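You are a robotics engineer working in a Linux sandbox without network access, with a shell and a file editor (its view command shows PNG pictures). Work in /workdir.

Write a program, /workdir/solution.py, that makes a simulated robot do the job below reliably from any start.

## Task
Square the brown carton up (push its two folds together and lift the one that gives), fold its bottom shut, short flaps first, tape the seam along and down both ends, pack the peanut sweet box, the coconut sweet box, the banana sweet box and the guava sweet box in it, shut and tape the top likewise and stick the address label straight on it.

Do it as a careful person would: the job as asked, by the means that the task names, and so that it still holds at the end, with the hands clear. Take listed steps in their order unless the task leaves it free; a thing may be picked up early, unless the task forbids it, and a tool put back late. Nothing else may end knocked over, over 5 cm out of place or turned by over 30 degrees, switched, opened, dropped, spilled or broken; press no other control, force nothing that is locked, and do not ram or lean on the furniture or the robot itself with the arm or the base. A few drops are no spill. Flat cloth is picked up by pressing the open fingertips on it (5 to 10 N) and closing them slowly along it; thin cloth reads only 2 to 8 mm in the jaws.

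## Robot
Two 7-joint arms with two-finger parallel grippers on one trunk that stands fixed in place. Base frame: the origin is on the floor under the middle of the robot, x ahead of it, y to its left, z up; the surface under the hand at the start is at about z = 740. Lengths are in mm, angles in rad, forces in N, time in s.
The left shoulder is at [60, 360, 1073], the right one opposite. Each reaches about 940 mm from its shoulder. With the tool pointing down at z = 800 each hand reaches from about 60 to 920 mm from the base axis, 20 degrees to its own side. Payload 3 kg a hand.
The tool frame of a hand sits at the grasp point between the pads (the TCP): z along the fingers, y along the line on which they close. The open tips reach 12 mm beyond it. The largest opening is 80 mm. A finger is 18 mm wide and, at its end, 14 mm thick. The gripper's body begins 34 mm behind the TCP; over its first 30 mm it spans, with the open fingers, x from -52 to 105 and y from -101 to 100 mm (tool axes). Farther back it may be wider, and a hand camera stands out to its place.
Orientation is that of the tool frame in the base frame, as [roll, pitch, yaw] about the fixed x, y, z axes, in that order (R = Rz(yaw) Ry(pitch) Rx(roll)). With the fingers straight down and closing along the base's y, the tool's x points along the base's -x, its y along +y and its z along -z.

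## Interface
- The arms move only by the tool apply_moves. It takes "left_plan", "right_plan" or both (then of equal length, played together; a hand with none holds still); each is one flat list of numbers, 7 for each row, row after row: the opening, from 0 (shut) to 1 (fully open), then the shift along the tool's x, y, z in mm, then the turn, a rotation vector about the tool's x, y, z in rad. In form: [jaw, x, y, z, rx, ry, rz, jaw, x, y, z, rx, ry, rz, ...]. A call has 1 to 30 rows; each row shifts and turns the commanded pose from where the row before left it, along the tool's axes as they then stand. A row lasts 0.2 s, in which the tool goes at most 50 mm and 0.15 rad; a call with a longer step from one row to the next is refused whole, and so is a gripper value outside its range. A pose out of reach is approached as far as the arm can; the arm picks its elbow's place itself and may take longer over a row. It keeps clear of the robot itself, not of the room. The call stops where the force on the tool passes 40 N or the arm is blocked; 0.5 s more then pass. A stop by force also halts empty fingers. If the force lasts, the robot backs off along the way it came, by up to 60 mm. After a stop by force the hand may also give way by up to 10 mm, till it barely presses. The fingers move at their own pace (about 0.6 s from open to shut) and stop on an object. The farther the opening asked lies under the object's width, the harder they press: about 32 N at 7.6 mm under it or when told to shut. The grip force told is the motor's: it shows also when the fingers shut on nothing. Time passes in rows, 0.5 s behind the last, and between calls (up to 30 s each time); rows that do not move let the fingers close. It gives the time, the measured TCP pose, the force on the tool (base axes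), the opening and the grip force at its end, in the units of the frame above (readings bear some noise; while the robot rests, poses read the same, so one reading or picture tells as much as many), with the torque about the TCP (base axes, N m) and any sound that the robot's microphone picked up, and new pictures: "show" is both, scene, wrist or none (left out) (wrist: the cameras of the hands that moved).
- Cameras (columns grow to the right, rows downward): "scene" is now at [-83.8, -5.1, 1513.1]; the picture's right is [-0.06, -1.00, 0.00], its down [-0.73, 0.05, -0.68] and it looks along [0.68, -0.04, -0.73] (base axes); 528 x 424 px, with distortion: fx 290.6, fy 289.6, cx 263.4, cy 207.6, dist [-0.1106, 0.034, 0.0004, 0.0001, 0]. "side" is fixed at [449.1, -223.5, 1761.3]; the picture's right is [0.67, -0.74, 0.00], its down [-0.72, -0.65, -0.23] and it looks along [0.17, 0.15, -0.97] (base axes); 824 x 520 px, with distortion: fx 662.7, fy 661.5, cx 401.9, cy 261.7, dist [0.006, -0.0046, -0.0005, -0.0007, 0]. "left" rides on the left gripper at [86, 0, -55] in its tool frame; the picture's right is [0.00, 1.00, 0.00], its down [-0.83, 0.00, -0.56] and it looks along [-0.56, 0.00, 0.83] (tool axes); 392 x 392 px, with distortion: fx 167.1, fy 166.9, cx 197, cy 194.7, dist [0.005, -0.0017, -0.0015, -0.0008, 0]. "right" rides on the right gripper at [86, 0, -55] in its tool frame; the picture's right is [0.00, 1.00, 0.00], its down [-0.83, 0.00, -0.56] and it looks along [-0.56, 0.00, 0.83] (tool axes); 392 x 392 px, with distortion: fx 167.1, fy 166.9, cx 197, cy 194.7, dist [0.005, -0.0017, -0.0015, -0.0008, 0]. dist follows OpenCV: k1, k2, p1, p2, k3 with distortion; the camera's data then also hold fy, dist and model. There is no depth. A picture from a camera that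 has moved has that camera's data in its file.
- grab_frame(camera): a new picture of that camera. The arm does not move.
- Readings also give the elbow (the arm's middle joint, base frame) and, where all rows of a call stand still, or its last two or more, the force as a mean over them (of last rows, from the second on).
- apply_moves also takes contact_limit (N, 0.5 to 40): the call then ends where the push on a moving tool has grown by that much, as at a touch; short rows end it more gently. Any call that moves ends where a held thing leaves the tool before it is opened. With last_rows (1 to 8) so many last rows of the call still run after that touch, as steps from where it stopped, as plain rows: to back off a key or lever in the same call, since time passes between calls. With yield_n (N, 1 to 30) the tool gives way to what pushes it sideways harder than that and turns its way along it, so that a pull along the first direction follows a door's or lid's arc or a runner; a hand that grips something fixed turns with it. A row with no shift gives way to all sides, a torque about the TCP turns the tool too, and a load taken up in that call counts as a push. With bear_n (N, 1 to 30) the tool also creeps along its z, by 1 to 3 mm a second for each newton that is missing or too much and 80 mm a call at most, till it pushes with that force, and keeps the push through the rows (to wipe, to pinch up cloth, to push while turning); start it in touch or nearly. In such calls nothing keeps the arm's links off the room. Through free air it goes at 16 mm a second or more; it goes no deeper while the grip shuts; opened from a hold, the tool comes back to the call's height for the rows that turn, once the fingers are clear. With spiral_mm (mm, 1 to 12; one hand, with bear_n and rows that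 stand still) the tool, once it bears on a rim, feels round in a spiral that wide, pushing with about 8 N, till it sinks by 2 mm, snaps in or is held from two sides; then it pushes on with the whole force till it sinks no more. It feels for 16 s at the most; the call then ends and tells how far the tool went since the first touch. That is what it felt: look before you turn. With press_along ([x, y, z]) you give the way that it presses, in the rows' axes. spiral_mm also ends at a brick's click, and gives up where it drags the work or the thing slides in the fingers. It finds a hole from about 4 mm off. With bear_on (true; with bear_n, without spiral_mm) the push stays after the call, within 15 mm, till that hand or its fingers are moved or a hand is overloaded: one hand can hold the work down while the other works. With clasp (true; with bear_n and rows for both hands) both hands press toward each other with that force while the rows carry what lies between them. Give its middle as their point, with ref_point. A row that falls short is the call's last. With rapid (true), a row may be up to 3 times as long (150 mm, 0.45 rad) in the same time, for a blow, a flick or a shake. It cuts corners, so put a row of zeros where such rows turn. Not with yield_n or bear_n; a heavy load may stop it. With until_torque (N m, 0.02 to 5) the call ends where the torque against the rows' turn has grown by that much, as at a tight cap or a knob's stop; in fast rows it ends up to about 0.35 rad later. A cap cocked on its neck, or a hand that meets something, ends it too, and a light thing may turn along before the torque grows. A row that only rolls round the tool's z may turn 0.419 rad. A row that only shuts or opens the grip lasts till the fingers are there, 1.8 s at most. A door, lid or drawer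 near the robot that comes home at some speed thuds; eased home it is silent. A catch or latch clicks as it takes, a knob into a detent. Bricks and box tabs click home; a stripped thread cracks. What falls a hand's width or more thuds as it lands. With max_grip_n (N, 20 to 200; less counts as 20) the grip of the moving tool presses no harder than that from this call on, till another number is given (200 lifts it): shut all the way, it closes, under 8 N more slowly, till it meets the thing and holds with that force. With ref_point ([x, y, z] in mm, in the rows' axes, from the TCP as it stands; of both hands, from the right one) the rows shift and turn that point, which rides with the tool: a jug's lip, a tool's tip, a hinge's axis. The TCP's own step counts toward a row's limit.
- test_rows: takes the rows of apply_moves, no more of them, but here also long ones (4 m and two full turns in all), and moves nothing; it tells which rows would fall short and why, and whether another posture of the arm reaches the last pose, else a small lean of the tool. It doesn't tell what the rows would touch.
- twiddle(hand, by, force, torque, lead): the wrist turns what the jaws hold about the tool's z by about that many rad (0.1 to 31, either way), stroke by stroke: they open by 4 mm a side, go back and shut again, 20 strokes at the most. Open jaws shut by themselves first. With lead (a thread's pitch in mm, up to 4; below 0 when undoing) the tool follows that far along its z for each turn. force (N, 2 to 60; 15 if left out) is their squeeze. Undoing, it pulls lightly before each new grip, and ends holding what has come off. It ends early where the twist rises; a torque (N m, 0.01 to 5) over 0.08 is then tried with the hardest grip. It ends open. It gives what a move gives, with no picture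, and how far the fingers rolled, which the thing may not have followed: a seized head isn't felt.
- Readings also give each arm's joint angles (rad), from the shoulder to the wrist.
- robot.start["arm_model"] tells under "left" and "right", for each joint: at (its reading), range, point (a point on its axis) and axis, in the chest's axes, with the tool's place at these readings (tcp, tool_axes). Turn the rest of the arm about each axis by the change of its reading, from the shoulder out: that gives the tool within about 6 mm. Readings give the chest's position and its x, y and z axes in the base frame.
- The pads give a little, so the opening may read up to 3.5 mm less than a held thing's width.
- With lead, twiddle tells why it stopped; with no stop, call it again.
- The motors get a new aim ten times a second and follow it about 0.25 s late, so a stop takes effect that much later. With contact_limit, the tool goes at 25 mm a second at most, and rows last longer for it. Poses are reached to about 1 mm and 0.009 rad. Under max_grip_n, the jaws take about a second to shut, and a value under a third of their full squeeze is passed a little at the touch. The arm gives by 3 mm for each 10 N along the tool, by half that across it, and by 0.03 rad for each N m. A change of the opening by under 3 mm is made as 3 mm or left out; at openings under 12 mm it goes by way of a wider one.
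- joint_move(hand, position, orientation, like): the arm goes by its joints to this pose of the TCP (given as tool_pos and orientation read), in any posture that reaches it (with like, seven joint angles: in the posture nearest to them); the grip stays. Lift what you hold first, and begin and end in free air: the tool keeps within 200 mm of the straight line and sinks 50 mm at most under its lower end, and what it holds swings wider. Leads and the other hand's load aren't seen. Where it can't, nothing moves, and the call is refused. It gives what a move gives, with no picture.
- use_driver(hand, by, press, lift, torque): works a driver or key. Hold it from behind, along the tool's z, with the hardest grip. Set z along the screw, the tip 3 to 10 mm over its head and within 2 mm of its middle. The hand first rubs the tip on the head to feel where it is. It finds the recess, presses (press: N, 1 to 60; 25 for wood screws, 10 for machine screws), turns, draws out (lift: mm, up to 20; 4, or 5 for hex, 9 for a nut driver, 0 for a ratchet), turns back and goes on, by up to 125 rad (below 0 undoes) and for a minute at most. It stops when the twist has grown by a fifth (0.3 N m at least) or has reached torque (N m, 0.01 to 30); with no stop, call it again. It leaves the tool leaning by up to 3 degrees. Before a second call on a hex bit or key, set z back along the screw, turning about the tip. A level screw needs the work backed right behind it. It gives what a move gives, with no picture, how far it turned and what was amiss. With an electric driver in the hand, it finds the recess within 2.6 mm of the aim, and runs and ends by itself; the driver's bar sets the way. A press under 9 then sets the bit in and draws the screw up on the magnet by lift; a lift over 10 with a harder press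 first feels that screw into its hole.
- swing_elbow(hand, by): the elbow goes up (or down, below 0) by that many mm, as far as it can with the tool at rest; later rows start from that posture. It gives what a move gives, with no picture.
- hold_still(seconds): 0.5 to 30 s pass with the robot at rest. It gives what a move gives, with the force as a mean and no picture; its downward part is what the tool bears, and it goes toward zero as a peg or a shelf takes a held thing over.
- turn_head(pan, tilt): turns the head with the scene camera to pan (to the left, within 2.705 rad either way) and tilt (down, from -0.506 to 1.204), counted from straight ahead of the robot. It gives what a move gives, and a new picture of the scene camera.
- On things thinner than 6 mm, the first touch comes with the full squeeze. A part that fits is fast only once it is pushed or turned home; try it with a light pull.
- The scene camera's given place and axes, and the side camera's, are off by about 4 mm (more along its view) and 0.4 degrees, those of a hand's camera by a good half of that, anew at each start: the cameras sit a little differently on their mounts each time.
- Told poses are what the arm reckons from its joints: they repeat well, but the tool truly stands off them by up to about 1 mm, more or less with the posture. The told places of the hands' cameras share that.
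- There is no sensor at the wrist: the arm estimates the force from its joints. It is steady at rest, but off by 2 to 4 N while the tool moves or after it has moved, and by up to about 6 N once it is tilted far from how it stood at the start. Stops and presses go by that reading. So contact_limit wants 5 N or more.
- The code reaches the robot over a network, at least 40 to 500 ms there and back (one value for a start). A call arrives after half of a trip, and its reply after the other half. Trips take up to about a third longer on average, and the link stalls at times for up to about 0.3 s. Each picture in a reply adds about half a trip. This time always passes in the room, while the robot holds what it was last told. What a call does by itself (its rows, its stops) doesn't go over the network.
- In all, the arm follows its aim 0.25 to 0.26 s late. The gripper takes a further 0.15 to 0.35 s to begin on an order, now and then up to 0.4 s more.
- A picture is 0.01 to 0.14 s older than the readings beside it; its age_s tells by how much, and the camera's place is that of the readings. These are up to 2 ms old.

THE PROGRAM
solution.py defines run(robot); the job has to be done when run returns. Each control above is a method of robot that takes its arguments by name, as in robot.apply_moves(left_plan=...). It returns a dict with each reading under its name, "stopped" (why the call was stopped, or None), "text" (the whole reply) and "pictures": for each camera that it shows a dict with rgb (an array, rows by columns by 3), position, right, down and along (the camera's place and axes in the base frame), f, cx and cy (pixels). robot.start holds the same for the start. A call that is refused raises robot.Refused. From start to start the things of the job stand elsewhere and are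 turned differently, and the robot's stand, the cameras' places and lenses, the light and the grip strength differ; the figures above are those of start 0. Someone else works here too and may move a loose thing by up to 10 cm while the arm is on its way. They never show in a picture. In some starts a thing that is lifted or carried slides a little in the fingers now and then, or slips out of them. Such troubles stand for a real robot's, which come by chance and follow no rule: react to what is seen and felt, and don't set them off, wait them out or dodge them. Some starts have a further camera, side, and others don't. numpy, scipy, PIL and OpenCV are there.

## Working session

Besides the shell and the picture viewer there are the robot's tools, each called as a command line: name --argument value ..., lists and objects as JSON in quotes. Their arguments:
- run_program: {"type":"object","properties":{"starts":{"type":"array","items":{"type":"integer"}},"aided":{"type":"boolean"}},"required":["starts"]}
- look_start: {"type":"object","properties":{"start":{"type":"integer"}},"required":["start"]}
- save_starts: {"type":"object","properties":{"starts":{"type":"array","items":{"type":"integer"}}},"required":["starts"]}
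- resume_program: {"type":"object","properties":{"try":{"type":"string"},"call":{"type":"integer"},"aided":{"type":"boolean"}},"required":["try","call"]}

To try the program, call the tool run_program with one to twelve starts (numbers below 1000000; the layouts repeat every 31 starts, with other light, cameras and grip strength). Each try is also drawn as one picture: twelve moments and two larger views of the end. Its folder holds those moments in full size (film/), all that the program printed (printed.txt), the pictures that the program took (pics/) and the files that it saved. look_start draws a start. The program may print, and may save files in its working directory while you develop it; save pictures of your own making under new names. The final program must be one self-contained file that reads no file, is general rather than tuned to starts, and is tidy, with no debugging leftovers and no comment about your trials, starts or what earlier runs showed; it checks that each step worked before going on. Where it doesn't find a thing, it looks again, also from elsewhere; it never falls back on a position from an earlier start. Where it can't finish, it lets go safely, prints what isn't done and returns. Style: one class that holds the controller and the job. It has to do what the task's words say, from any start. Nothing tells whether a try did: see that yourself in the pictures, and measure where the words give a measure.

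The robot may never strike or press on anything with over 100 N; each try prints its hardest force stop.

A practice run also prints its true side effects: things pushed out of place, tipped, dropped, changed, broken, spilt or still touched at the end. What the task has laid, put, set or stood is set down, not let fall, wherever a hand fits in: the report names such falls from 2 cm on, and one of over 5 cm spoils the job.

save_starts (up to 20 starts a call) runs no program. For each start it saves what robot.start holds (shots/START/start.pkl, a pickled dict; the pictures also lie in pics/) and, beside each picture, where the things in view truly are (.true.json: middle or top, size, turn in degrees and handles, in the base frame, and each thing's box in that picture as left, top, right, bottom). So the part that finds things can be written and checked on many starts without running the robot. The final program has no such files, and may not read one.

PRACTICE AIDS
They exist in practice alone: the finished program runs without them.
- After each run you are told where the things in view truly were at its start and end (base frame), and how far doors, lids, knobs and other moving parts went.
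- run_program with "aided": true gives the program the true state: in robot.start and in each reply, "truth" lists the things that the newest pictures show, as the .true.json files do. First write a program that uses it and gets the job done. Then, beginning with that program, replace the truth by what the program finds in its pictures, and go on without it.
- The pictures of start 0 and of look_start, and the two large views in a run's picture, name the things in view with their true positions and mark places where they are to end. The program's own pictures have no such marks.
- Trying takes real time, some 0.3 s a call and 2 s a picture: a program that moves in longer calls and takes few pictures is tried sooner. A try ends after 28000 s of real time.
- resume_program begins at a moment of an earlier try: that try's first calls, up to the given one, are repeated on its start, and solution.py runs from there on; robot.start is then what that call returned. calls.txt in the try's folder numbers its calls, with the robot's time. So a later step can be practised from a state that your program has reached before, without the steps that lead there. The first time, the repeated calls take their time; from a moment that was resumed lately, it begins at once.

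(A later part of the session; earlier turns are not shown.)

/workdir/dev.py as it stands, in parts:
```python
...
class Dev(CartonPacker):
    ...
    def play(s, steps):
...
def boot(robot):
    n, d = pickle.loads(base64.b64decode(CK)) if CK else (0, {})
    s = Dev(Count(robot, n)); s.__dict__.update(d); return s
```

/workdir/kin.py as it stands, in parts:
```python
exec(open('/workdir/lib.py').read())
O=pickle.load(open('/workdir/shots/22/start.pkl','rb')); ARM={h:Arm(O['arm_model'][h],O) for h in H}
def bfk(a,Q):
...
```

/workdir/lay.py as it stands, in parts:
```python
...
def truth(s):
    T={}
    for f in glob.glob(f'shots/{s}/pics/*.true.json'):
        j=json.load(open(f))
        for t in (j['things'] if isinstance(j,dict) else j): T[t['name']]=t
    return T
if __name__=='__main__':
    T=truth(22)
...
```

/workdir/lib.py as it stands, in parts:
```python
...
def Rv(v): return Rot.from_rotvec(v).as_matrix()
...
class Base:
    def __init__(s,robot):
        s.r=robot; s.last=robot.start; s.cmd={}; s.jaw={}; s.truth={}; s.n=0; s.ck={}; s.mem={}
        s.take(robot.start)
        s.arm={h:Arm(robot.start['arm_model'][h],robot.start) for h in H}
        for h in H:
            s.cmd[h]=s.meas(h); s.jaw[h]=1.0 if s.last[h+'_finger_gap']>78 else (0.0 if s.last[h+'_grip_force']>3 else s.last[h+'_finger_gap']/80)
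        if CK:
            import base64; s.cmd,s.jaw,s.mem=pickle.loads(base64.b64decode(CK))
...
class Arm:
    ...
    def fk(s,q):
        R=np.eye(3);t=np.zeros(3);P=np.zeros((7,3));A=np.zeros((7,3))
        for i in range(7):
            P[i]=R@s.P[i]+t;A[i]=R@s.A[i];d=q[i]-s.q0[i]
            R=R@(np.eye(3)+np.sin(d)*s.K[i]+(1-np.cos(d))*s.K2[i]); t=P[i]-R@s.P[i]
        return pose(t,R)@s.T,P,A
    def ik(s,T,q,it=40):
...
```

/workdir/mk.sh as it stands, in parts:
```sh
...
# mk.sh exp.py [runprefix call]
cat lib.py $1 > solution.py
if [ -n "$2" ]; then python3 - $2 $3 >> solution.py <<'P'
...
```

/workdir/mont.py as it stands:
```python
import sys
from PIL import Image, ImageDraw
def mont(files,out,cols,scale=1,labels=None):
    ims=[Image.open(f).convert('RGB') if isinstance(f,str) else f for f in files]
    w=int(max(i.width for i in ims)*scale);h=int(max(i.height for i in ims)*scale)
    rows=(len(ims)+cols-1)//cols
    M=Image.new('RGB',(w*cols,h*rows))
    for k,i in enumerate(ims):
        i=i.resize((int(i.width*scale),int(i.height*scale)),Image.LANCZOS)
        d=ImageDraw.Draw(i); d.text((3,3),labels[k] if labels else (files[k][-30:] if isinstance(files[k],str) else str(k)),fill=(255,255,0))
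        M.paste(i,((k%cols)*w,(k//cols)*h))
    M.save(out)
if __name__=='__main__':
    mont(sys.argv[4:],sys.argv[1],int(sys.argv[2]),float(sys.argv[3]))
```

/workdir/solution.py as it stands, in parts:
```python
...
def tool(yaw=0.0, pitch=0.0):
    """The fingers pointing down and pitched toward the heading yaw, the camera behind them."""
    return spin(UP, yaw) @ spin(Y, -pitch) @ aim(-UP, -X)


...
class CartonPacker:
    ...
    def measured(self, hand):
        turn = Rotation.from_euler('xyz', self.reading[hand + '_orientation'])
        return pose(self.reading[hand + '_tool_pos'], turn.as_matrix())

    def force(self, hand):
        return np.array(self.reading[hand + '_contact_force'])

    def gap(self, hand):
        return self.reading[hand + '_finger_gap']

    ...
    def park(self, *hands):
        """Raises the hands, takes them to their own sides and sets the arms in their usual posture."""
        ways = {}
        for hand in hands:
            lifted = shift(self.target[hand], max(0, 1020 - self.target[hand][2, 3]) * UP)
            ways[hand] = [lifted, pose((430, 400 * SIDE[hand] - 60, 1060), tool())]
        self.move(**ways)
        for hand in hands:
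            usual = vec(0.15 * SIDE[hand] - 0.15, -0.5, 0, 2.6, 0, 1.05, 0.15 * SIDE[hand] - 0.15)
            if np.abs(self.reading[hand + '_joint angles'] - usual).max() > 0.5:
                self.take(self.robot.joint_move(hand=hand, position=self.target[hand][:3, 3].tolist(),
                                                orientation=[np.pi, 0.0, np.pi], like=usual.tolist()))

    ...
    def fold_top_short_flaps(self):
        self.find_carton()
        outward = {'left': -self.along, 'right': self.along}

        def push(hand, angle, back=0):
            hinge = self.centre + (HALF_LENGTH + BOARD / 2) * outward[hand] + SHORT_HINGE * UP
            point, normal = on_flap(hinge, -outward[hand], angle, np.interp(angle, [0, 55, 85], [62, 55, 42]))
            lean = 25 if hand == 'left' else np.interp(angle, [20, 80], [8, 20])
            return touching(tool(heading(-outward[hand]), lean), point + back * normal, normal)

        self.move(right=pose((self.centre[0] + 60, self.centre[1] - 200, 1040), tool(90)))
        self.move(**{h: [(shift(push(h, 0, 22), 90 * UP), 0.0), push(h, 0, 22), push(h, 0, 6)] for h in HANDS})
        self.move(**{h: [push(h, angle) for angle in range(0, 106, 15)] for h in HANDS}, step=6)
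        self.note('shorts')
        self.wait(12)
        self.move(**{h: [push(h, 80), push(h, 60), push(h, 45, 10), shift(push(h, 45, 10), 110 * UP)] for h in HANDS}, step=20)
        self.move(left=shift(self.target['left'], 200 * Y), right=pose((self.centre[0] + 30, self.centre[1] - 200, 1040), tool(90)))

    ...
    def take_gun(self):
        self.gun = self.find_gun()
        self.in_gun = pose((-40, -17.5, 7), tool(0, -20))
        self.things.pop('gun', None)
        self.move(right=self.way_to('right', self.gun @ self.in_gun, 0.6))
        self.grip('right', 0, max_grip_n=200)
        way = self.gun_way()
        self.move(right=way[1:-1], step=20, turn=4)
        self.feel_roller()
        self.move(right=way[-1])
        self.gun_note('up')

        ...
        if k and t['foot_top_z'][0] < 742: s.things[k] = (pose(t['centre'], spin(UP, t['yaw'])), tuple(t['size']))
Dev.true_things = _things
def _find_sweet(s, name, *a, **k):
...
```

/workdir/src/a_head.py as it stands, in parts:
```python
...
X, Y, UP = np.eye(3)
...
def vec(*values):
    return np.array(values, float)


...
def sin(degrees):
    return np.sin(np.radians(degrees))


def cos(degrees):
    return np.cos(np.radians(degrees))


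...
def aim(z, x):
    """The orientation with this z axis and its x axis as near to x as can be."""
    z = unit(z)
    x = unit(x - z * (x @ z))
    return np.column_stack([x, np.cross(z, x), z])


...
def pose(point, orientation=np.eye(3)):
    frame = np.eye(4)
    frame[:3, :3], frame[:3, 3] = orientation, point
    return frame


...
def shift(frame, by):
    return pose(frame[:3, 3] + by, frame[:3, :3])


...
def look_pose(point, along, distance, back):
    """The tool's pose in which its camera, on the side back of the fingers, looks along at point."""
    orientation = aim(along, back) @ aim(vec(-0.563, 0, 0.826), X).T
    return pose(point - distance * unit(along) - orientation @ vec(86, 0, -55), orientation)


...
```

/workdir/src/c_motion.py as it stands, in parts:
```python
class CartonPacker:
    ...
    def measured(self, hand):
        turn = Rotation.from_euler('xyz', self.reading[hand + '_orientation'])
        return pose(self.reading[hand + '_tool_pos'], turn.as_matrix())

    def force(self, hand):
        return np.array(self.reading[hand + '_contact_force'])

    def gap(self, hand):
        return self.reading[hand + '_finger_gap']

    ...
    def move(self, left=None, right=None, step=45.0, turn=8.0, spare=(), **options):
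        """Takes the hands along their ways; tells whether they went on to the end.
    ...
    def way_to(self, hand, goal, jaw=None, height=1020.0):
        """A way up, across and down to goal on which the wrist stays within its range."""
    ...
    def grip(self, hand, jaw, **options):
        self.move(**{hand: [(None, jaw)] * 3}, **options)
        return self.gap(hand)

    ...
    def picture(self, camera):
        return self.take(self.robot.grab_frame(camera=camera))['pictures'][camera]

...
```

resume_program --try "068_start22" --call 523 --aided true

```text
start 22: the program ran to its end; ended at 796 s after 94 calls; force stops 0; side effects: none; picture: runs/074_start22/film.png
truly, at the start (base frame, mm): brown carton middle [556.0, -105.0, 742.0], turned -90.0 degrees; peanut sweet box middle [448.0, 73.0, 759.0], turned -55.0 degrees; brown carton inside top [512.0, -105.0, 818.0], turned -90.0 degrees; coconut sweet box middle [478.0, 246.0, 757.0], turned -126.0 degrees; banana sweet box middle [556.0, 143.0, 755.0], turned -169.0 degrees; guava sweet box middle [770.0, 1.0, 758.0], turned 15.0 degrees; address label middle [713.0, 110.0, 815.0], turned -90.0 degrees; brown carton back top flap middle [644.0, -256.0, 751.0], turned to 0.0 degrees (shut 90.0, open 0.0); brown carton back wall middle [555.0, -255.0, 751.0], turned to 178.0 degrees (shut 90.0, open 0.0); label feeder middle [746.0, 110.0, 777.0], turned -90.0 degrees; brown carton back bottom flap middle [466.0, -255.0, 751.0], turned to 0.0 degrees (shut 90.0, open 0.0); brown carton front top flap middle [645.0, -106.0, 742.0], turned to 0.0 degrees (shut 90.0, open 0.0); brown carton left top flap middle [641.0, -76.0, 748.0], turned to 0.0 degrees (shut 90.0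, open 0.0); brown carton left wall middle [556.0, -75.0, 748.0], turned to 2.0 degrees (shut 90.0, open 0.0); brown carton front bottom flap middle [467.0, -105.0, 742.0], turned to 0.0 degrees (shut 90.0, open 0.0); red tape gun middle [614.0, -566.0, 769.0], turned 10.0 degrees
truly, at the end (base frame, mm): brown carton middle [547.0, -144.0, 792.0], turned 2.0 degrees; address label middle [713.0, 110.0, 815.0], turned -90.0 degrees; brown carton back top flap middle [554.0, -260.0, 843.0], turned to 90.3 degrees (shut 90.0, open 0.0); brown carton left top flap middle [483.0, -223.0, 839.0], turned to 90.0 degrees (shut 90.0, open 0.0); brown carton back wall middle [556.0, -298.0, 792.0], turned to 91.2 degrees (shut 90.0, open 0.0); brown carton left wall middle [444.0, -225.0, 792.0], turned to 88.8 degrees (shut 90.0, open 0.0); red tape gun middle [612.0, -569.0, 769.0], turned 10.0 degrees; brown carton front top flap middle [548.0, -183.0, 843.0], turned to 90.3 degrees (shut 90.0, open 0.0); brown carton right top flap middle [620.0, -219.0, 839.0], turned to 90.0 degrees (shut 90.0, open 0.0); brown carton right wall middle [658.0, -217.0, 792.0], turned to 88.8 degrees (shut 90.0, open 0.0)
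truly, parts that move: brown carton back top flap turns from 90 (shut) to 0 (open) degrees: 0 at the start, 0 to 90.3 on the way, 90.3 at the end; brown carton back wall turns from 90 (shut) to 0 (open) degrees: 178 at the start, 91.2 to 178 on the way, 91.2 at the end; brown carton back bottom flap turns from 90 (shut) to 0 (open) degrees: 0 at the start, 0 to 90 on the way, 90 at the end; brown carton front top flap turns from 90 (shut) to 0 (open) degrees: 0 at the start, 0 to 90.3 on the way, 90.3 at the end; brown carton left top flap turns from 90 (shut) to 0 (open) degrees: 0 at the start, 0 to 90 on the way, 90 at the end; brown carton left wall turns from 90 (shut) to 0 (open) degrees: 2 at the start, 2 to 88.8 on the way, 88.8 at the end; brown carton front bottom flap turns from 90 (shut) to 0 (open) degrees: 0 at the start, 0 to 0 on the way, 0 at the end; brown carton right top flap turns from 90 (shut) to 0 (open) degrees: 87.9 at the start, 87.9 to 90 on the way, 90 at the end
STEP tape call 523 t 667
 #524 t=667 find: c=[ 551. -221.  792.] x=[1.   0.03 0.  ] z=[-0.  0.  1.] th=88.8 kB=90 kt=52 ft=52 lt=88 rB=90 rt=88 Fl[ 0.3 -0.9  0.1] Fr[-0.9  1.1 -0.2] 
 #533 t=679 find: c=[ 551. -221.  792.] x=[1.   0.04 0.  ] z=[-0. -0.  1.] th=88.8 kt=90 ft=90 lt=90 rB=90 rt=90 Fl[-1.  -0.3  8.8] Fr[-0.3  1.4  0.9] 
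  feel 3.0 2.0687203863597006 0.40000000000000036
  feel 0.0 1.447869679780979 7.1000000000000005
  gun up centre [-0.3 -0.2  1. ] handle [-94.2 -17.8   0.2] droop -0.5 [-2.1  0.8 -5.5] [-0.838, 0.857, 0.468, 1.499, 1.267, 1.95, 0.969]
(133.5, -48, 0) [134.2   3.1 -49. ] [-0.7  1.5 -4.3] 21.8 []
(111.5, -44, 0) [119.5   1.8 -46.5] [ 4.6  0.6 -5.3] 22.2 ['rip']
(111.5, 3, 0) [116.1   2.3   1.9] [ 2.9  1.1 -1.7] 22.2 ['rip', 'rip']
(106.5, 12, 0) [108.6   1.7  10.7] [ 0.7  1.9 -3.2] 22.2 []
(45, 7.5, 0) [45.9  3.  12. ] [ 1.6  1.  13. ] 21.8 ['rip', 'rip']
(-108.5, 6, -45) [-105.7   -5.4    6.9] [-1.9  0.5  1.4] 22.6 ['rip', 'rip', 'rip', 'rip', 'rip', 'rip', 'rip', 'rip']
(-119.5, -1, -50) [-119.8   -6.8   -1.8] [-1.5 -0.3 -3.9] 22.2 []
(-112.5, -16, -50) [-116.6   -4.6  -19.7] [-7.2 -0.1 -4.4] 22.2 ['rip']
(-112.5, -48, -50) [-116.9   -4.9  -51.5] [-8.  -0.6 -3.9] 22.2 ['rip', 'snap', 'rip']
(-133.5, -48, -50) [-132.1   -6.6  -48.5] [-1.5  0.5 -4.3] 22.2 []
 #581 t=743 off: c=[ 551. -221.  792.] x=[ 1.    0.04 -0.  ] z=[ 0. -0.  1.] th=88.8 kt=90 ft=90 lt=90 rt=90 Fl[ 1.6 -2.5 -0.1] Fr[-1.8  0.3 -5.1] snap
  gun down centre [-1.1 -0.   0.3] handle [-94.7 -17.8  -0.1] droop -0.3 [-0.1  2.3 -3.9] [-0.508, 0.672, 0.134, 1.878, -0.346, 0.927, -0.311]
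STEP looks call 597 t 772
out of reach: right hand would fall short: row 26, 27, 28, 29 (row 26: joint 5 at its end (1 is at t
```

```bash
cd /workdir && python3 mont.py v/m.png 3 1.6 $(ls runs/074*/pics/*{left,right}.png | sort | tail -5) runs/074*/pics/$(ls runs/074*/pics | grep 'scene.png' | tail -1)
```

```text
(no output)
```

View /workdir/v/m.png

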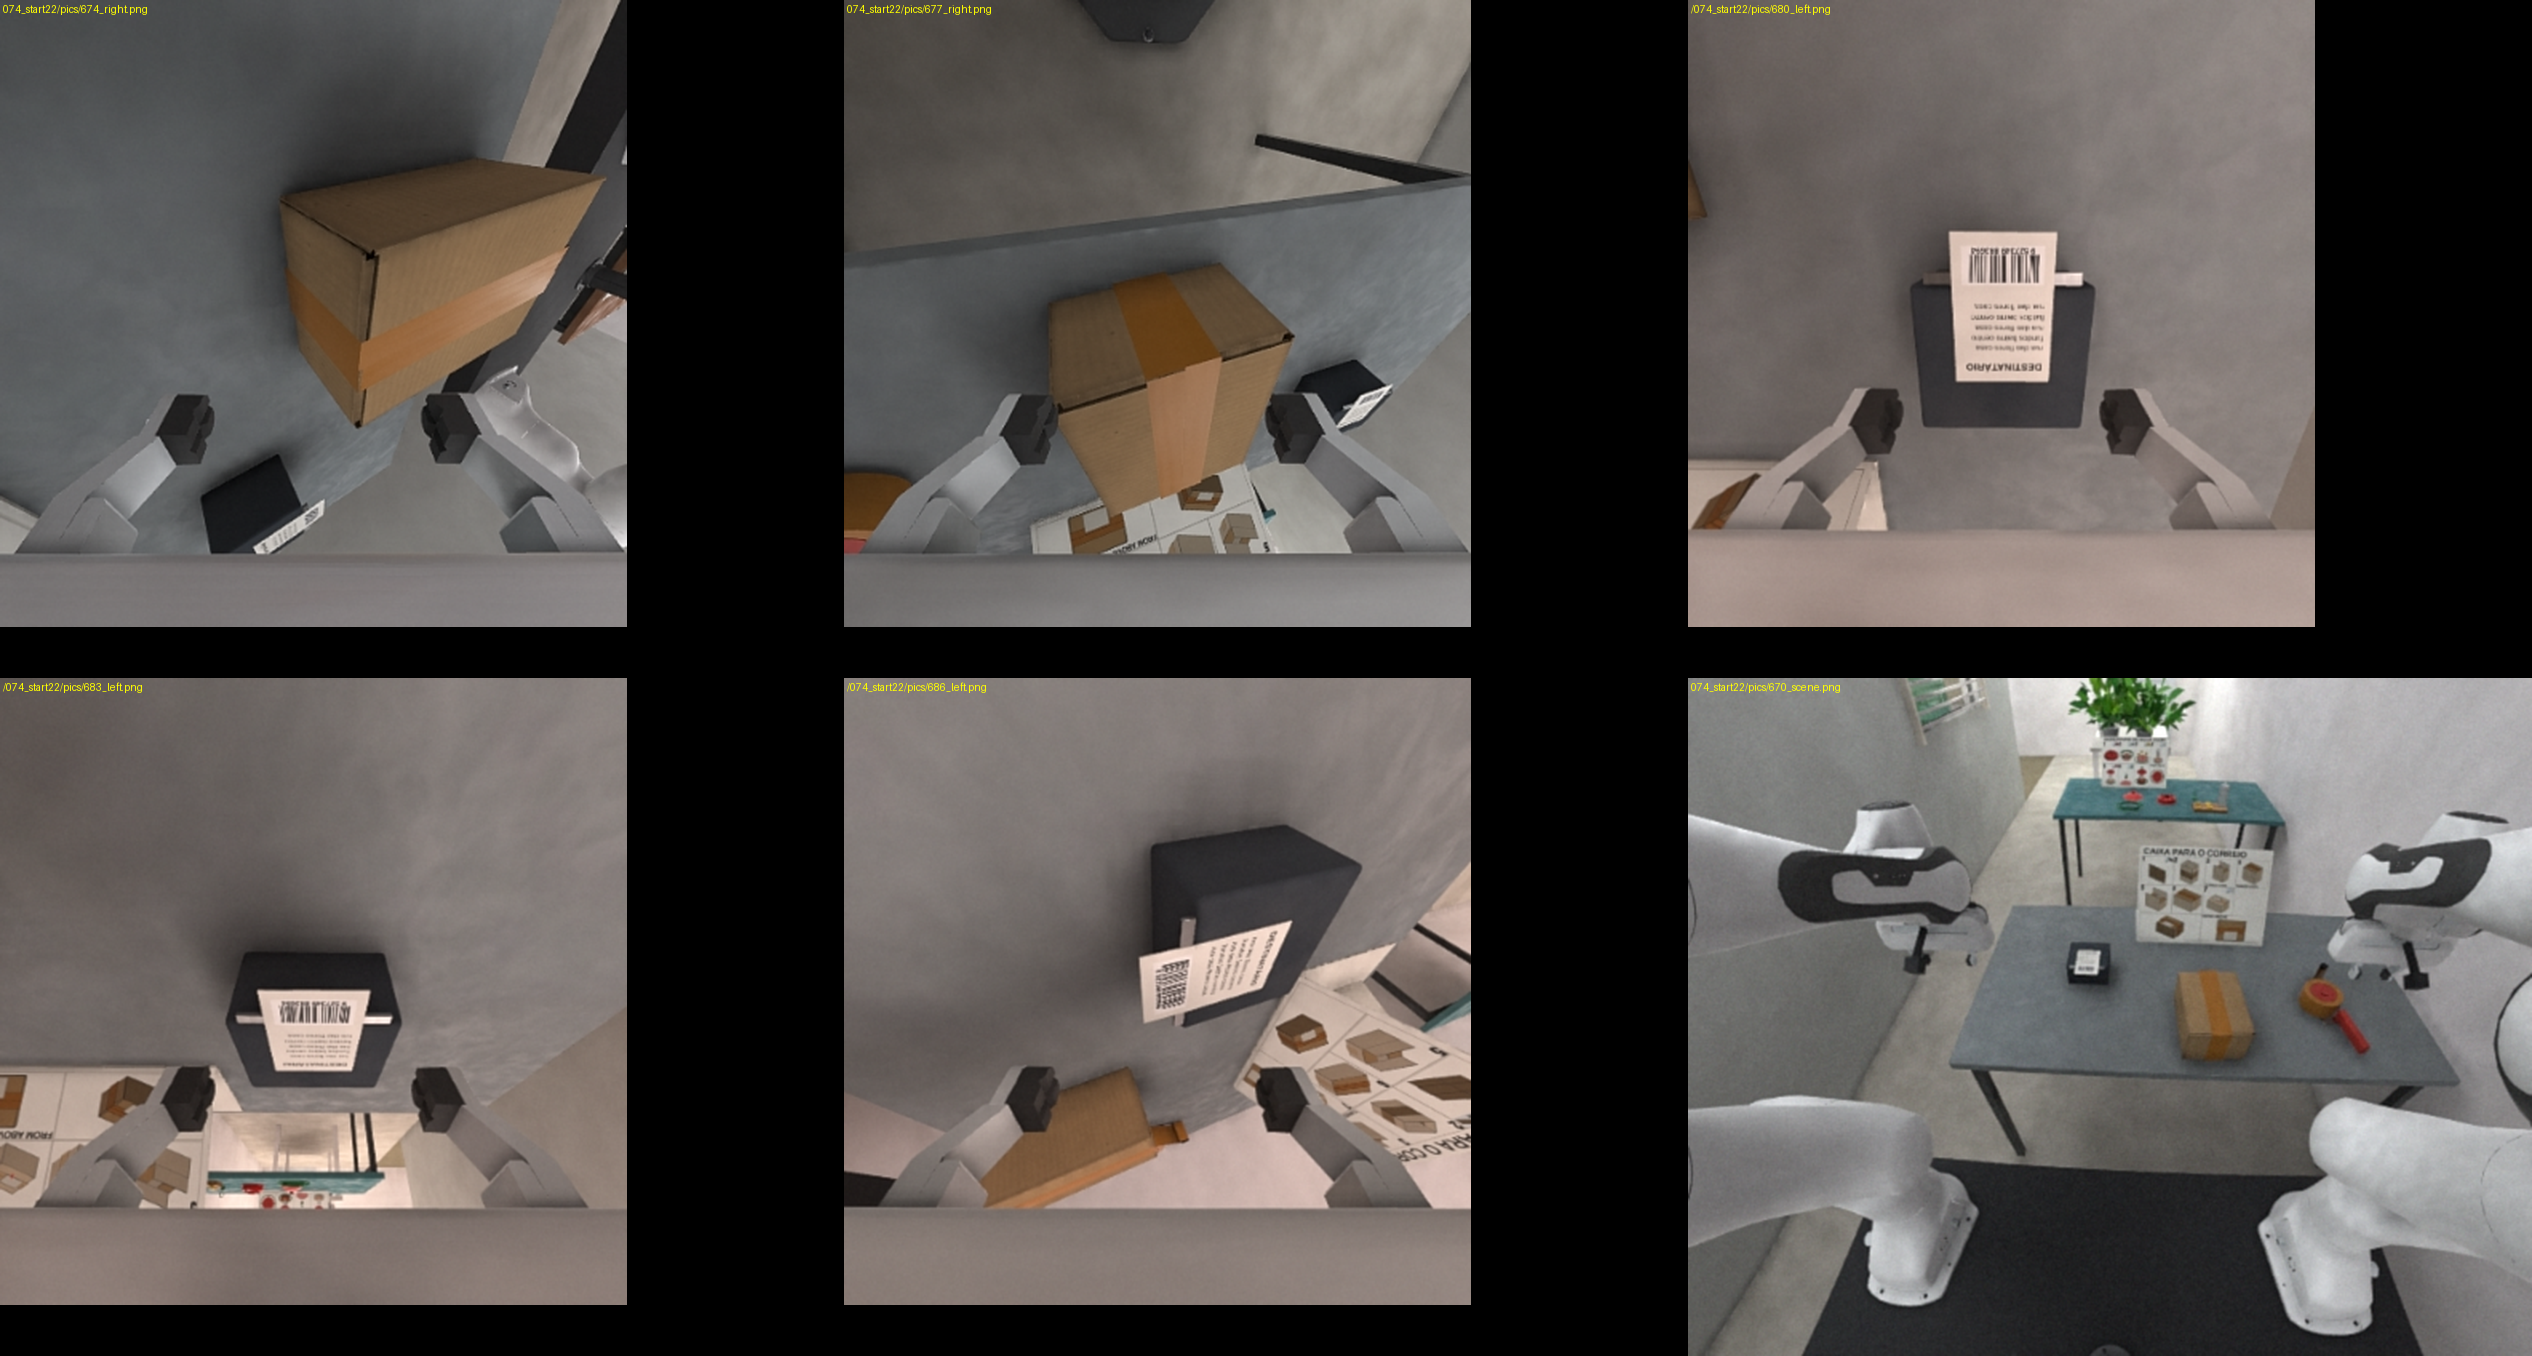

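```bash
cd /workdir
cat > exp/f7.py <<'E'

def run(robot):
    s = boot(robot)
    def see(tag):
        s.truth = {}; s.picture('right'); t = s.truth.get('address label', {})
        print(tag, {k: t.get(k) for k in ('centre', 'size', 'yaw', 'tilt', 'foot_top_z')}, s.measured('left')[:3, 3], s.force('left'), s.gap('left'), s.heard[s.told:]); s.told = len(s.heard)
    def take(s):
        ahead = X; edge = vec(713, 110, 815) - 50 * ahead
        R = aim(cos(35) * ahead - sin(35) * UP, np.cross(UP, ahead))
        G = pose(edge + 13 * ahead - 12 * R[:, 2], R)
        s.move(right=s.way_to('right', look_pose(vec(670, 110, 830), vec(0, 1, -.25), 230, UP), 1, 1000))
        s.move(left=s.way_to('left', shift(G, -30 * ahead + 10 * UP), 0.3, 950)); see('ready'); s.picture('left')
        s.move(left=[shift(G, -25 * ahead), G], step=5, spare=['feeder']); see('at')
        s.grip('left', 0); see('pinched')
        for d in (10, 25, 50, 90):
            s.move(left=shift(G, -d * R[:, 2]), step=4, spare=['feeder']); see(d)
        s.picture('left')
    s.play([('take', take)])
E
./mk exp/f7.py 074 end
```

```text
try 074_start22 call 617 ['617 795.7 s apply_moves\n']
```

resume_program --try "074_start22" --call 617 --aided true

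```text
start 22: the program ran to its end; ended at 795 s after 1 calls; force stops 0; side effects: none; picture: runs/075_start22/film.png
truly, at the start (base frame, mm): brown carton middle [556.0, -105.0, 742.0], turned -90.0 degrees; peanut sweet box middle [448.0, 73.0, 759.0], turned -55.0 degrees; brown carton inside top [512.0, -105.0, 818.0], turned -90.0 degrees; coconut sweet box middle [478.0, 246.0, 757.0], turned -126.0 degrees; banana sweet box middle [556.0, 143.0, 755.0], turned -169.0 degrees; guava sweet box middle [770.0, 1.0, 758.0], turned 15.0 degrees; address label middle [713.0, 110.0, 815.0], turned -90.0 degrees; brown carton back top flap middle [644.0, -256.0, 751.0], turned to 0.0 degrees (shut 90.0, open 0.0); brown carton back wall middle [555.0, -255.0, 751.0], turned to 178.0 degrees (shut 90.0, open 0.0); label feeder middle [746.0, 110.0, 777.0], turned -90.0 degrees; brown carton back bottom flap middle [466.0, -255.0, 751.0], turned to 0.0 degrees (shut 90.0, open 0.0); brown carton front top flap middle [645.0, -106.0, 742.0], turned to 0.0 degrees (shut 90.0, open 0.0); brown carton left top flap middle [641.0, -76.0, 748.0], turned to 0.0 degrees (shut 90.0, open 0.0); brown carton left wall middle [556.0, -75.0, 748.0], turned to 2.0 degrees (shut 90.0, open 0.0); brown carton front bottom flap middle [467.0, -105.0, 742.0], turned to 0.0 degrees (shut 90.0, open 0.0); red tape gun middle [614.0, -566.0, 769.0], turned 10.0 degrees
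truly, at the end (base frame, mm): brown carton middle [547.0, -144.0, 792.0], turned 2.0 degrees; address label middle [713.0, 110.0, 815.0], turned -90.0 degrees; brown carton back top flap middle [554.0, -260.0, 843.0], turned to 90.3 degrees (shut 90.0, open 0.0); brown carton left top flap middle [483.0, -223.0, 839.0], turned to 90.0 degrees (shut 90.0, open 0.0); brown carton back wall middle [556.0, -298.0, 792.0], turned to 91.2 degrees (shut 90.0, open 0.0); brown carton left wall middle [444.0, -225.0, 792.0], turned to 88.8 degrees (shut 90.0, open 0.0); red tape gun middle [612.0, -569.0, 769.0], turned 10.0 degrees; brown carton front top flap middle [548.0, -183.0, 843.0], turned to 90.3 degrees (shut 90.0, open 0.0); brown carton right top flap middle [620.0, -219.0, 839.0], turned to 90.0 degrees (shut 90.0, open 0.0); brown carton right wall middle [658.0, -217.0, 792.0], turned to 88.8 degrees (shut 90.0, open 0.0)
truly, parts that move: brown carton back top flap turns from 90 (shut) to 0 (open) degrees: 0 at the start, 0 to 90.3 on the way, 90.3 at the end; brown carton back wall turns from 90 (shut) to 0 (open) degrees: 178 at the start, 91.2 to 178 on the way, 91.2 at the end; brown carton back bottom flap turns from 90 (shut) to 0 (open) degrees: 0 at the start, 0 to 90 on the way, 90 at the end; brown carton front top flap turns from 90 (shut) to 0 (open) degrees: 0 at the start, 0 to 90.3 on the way, 90.3 at the end; brown carton left top flap turns from 90 (shut) to 0 (open) degrees: 0 at the start, 0 to 90 on the way, 90 at the end; brown carton left wall turns from 90 (shut) to 0 (open) degrees: 2 at the start, 2 to 88.8 on the way, 88.8 at the end; brown carton front bottom flap turns from 90 (shut) to 0 (open) degrees: 0 at the start, 0 to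 0 on the way, 0 at the end; brown carton right top flap turns from 90 (shut) to 0 (open) degrees: 87.9 at the start, 87.9 to 90 on the way, 90 at the end
STEP take call 617 t 795
TROUBLE the right hand would meet the table
 #618 t=795 trouble: c=[ 551. -221.  792.] x=[1.   0.04 0.  ] z=[-0. -0.  1.] th=88.8 kt=90 ft=90 lt=90 rB=90 rt=90 Fl[-0.6 -1.3 -1. ] Fr[-0.4  1.6 -0.1] 
left [ 429.9  339.5 1059.6] [-0.354, -0.585, 0.382, 2.63, 0.241, 1.068, -0.148]
right [ 431.7 -461.7 1059.7] [-0.627, -0.513, 0.339, 2.583, 0.187, 1.059, -0.424]
```

```bash
cd /workdir && python3 mont.py v/m.png 5 1 $(ls runs/075*/pics/*{left,right}.png | sort)
```

```text
ls: cannot access 'runs/075*/pics/*left.png': No such file or directory
ls: cannot access 'runs/075*/pics/*right.png': No such file or directory
Traceback (most recent call last):
  File "/workdir/mont.py", line 14, in <module>
    mont(sys.argv[4:],sys.argv[1],int(sys.argv[2]),float(sys.argv[3]))
    ~~~~^^^^^^^^^^^^^^^^^^^^^^^^^^^^^^^^^^^^^^^^^^^^^^^^^^^^^^^^^^^^^^
  File "/workdir/mont.py", line 5, in mont
    w=int(max(i.width for i in ims)*scale);h=int(max(i.height for i in ims)*scale)
          ~~~^^^^^^^^^^^^^^^^^^^^^^
ValueError: max() iterable argument is empty
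```

View /workdir/v/m.png

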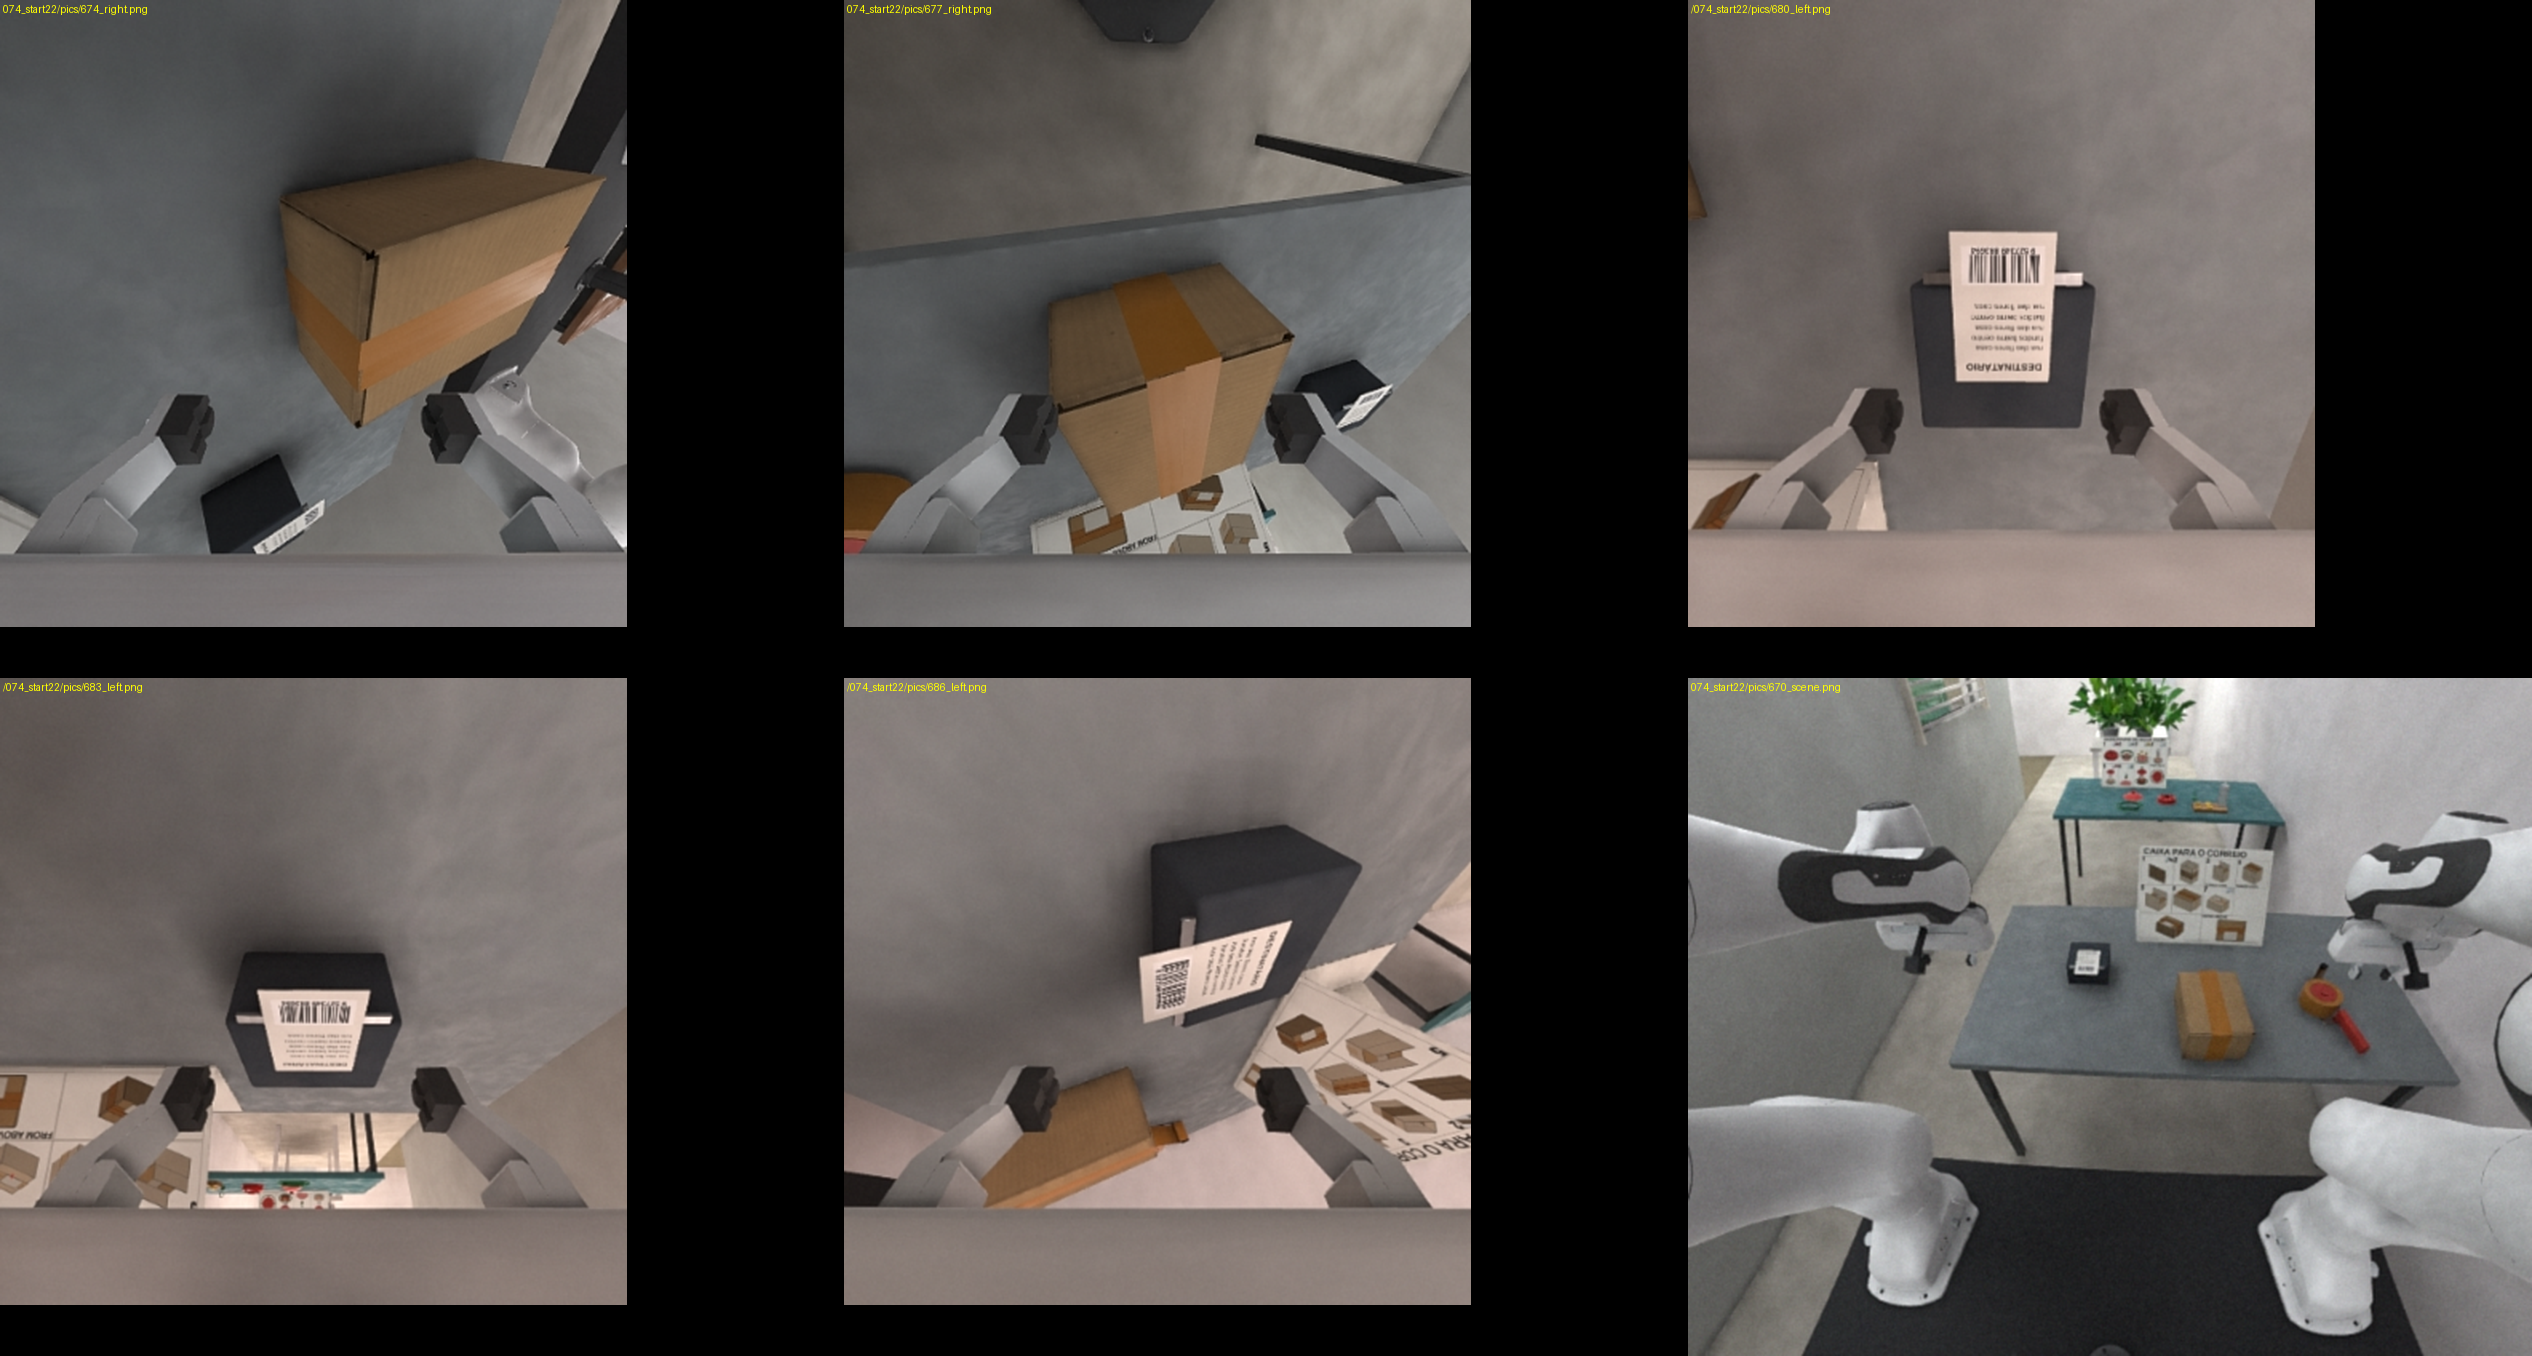

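```bash
cd /workdir && cat > mock.py <<'E'
"""python3 mock.py [run call]: runs solution.py against a kinematic mock (no contact, no pictures)."""
import sys, re, glob, os, pickle, numpy as np, runpy
from scipy.spatial.transform import Rotation as Rot
import kin, lib
class Mock:
    class Refused(Exception): pass
    def __init__(s, q=None, verbose=True):
        s.q = q or {'left': np.array([0, -.5, 0, 2.6, 0, 1.05, 0.]), 'right': np.array([-.3, -.5, 0, 2.6, 0, 1.05, -.3])}
        s.T = {h: kin.ARM[h].fk(s.q[h])[0] for h in s.q}; s.j = {h: 1. for h in s.q}; s.t = 0; s.start = s.reply(); s.start['arm_model'] = kin.O['arm_model']; s.bad = []; s.verbose = verbose
    def reply(s):
        o = {'t': s.t, 'stopped': None, 'text': '', 'pictures': {k: None for k in ('left', 'right', 'scene', 'side')}}
        for h in s.q:
            o.update({h + '_tool_pos': s.T[h][:3, 3].tolist(), h + '_orientation': Rot.from_matrix(s.T[h][:3, :3]).as_euler('xyz').tolist(), h + '_contact_force': [0, 0, 0],
                      h + '_finger_gap': s.j[h] * 80, h + '_grip_force': 0, h + '_joint angles': np.round(s.q[h], 2).tolist()})
        return o
    def test_rows(s, **k): return {'text': 'ok'}
    def apply_moves(s, **k):
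        for h in s.q:
            if h + '_plan' in k:
                rows = np.reshape(k[h + '_plan'], (-1, 7)); assert len(rows) <= 30; worst = 0
                for r in rows:
                    assert np.linalg.norm(r[1:4]) <= 50 and np.linalg.norm(r[4:]) <= .15 and 0 <= r[0] <= 1
                    s.T[h] = s.T[h] @ lib.pose(r[1:4], lib.Rv(r[4:])); s.j[h] = r[0]
                    s.q[h], n = kin.ARM[h].ik(s.T[h], s.q[h])
                    if n > worst: worst, at = n, (s.T[h][:3, 3].round(), s.q[h].round(2))
                if worst > .01:
                    f = sys._getframe(); names = []
                    while f: names.append(f.f_code.co_name); f = f.f_back
                    s.bad.append((h, names[3] if names[2] == 'move' else names[2], worst))
                    if s.verbose: print('   IK', h, names[2:5], round(worst, 3), *at)
        s.t += len(rows) * .2 + .6; return s.reply()
    def hold_still(s, seconds): s.t += seconds; return s.reply()
    def joint_move(s, hand, position, orientation, like=None):
        s.T[hand] = lib.pose(position, Rot.from_euler('xyz', orientation).as_matrix()); s.q[hand] = kin.ARM[hand].ik(s.T[hand], like)[0]; return s.reply()
    def grab_frame(s, camera): return s.reply()
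    def turn_head(s, **k): return s.reply()
if __name__ == '__main__':
    src = os.path.abspath('solution.py'); os.makedirs('/tmp/mock', exist_ok=True); os.chdir('/tmp/mock')
    g = runpy.run_path(src); D = g['Dev']
    for n in ('note', 'gun_note', 'find_carton', 'true_things', 'sweets', 'feel_roller'): setattr(D, n, lambda *a, **k: None)
    g['run'](Mock())
E
python3 - <<'E'
p='exp/f7.py'; s=open(p).read()
s=s.replace("look_pose(vec(670, 110, 830), vec(0, 1, -.25), 230, UP)","pose((660, -70, 915), tool(90, 42))")
open(p,'w').write(s)
E
./mk exp/f7.py 074 end; python3 mock.py | cut -c1-200
```

```text
try 074_start22 call 617 ['617 795.7 s apply_moves\n']
STEP take call 617 t 0
ready {'centre': None, 'size': None, 'yaw': None, 'tilt': None, 'foot_top_z': None} [644.46 129.86 829.51] [0 0 0] 24.0 []
at {'centre': None, 'size': None, 'yaw': None, 'tilt': None, 'foot_top_z': None} [674.37 129.85 819.26] [0 0 0] 24.0 []
pinched {'centre': None, 'size': None, 'yaw': None, 'tilt': None, 'foot_top_z': None} [674.37 129.85 819.26] [0 0 0] 0.0 []
10 {'centre': None, 'size': None, 'yaw': None, 'tilt': None, 'foot_top_z': None} [666.23 129.85 825.06] [0 0 0] 0.0 []
25 {'centre': None, 'size': None, 'yaw': None, 'tilt': None, 'foot_top_z': None} [654.02 129.86 833.77] [0 0 0] 0.0 []
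50 {'centre': None, 'size': None, 'yaw': None, 'tilt': None, 'foot_top_z': None} [633.66 129.86 848.28] [0 0 0] 0.0 []
90 {'centre': None, 'size': None, 'yaw': None, 'tilt': None, 'foot_top_z': None} [601.08 129.87 871.5 ] [0 0 0] 0.0 []
```

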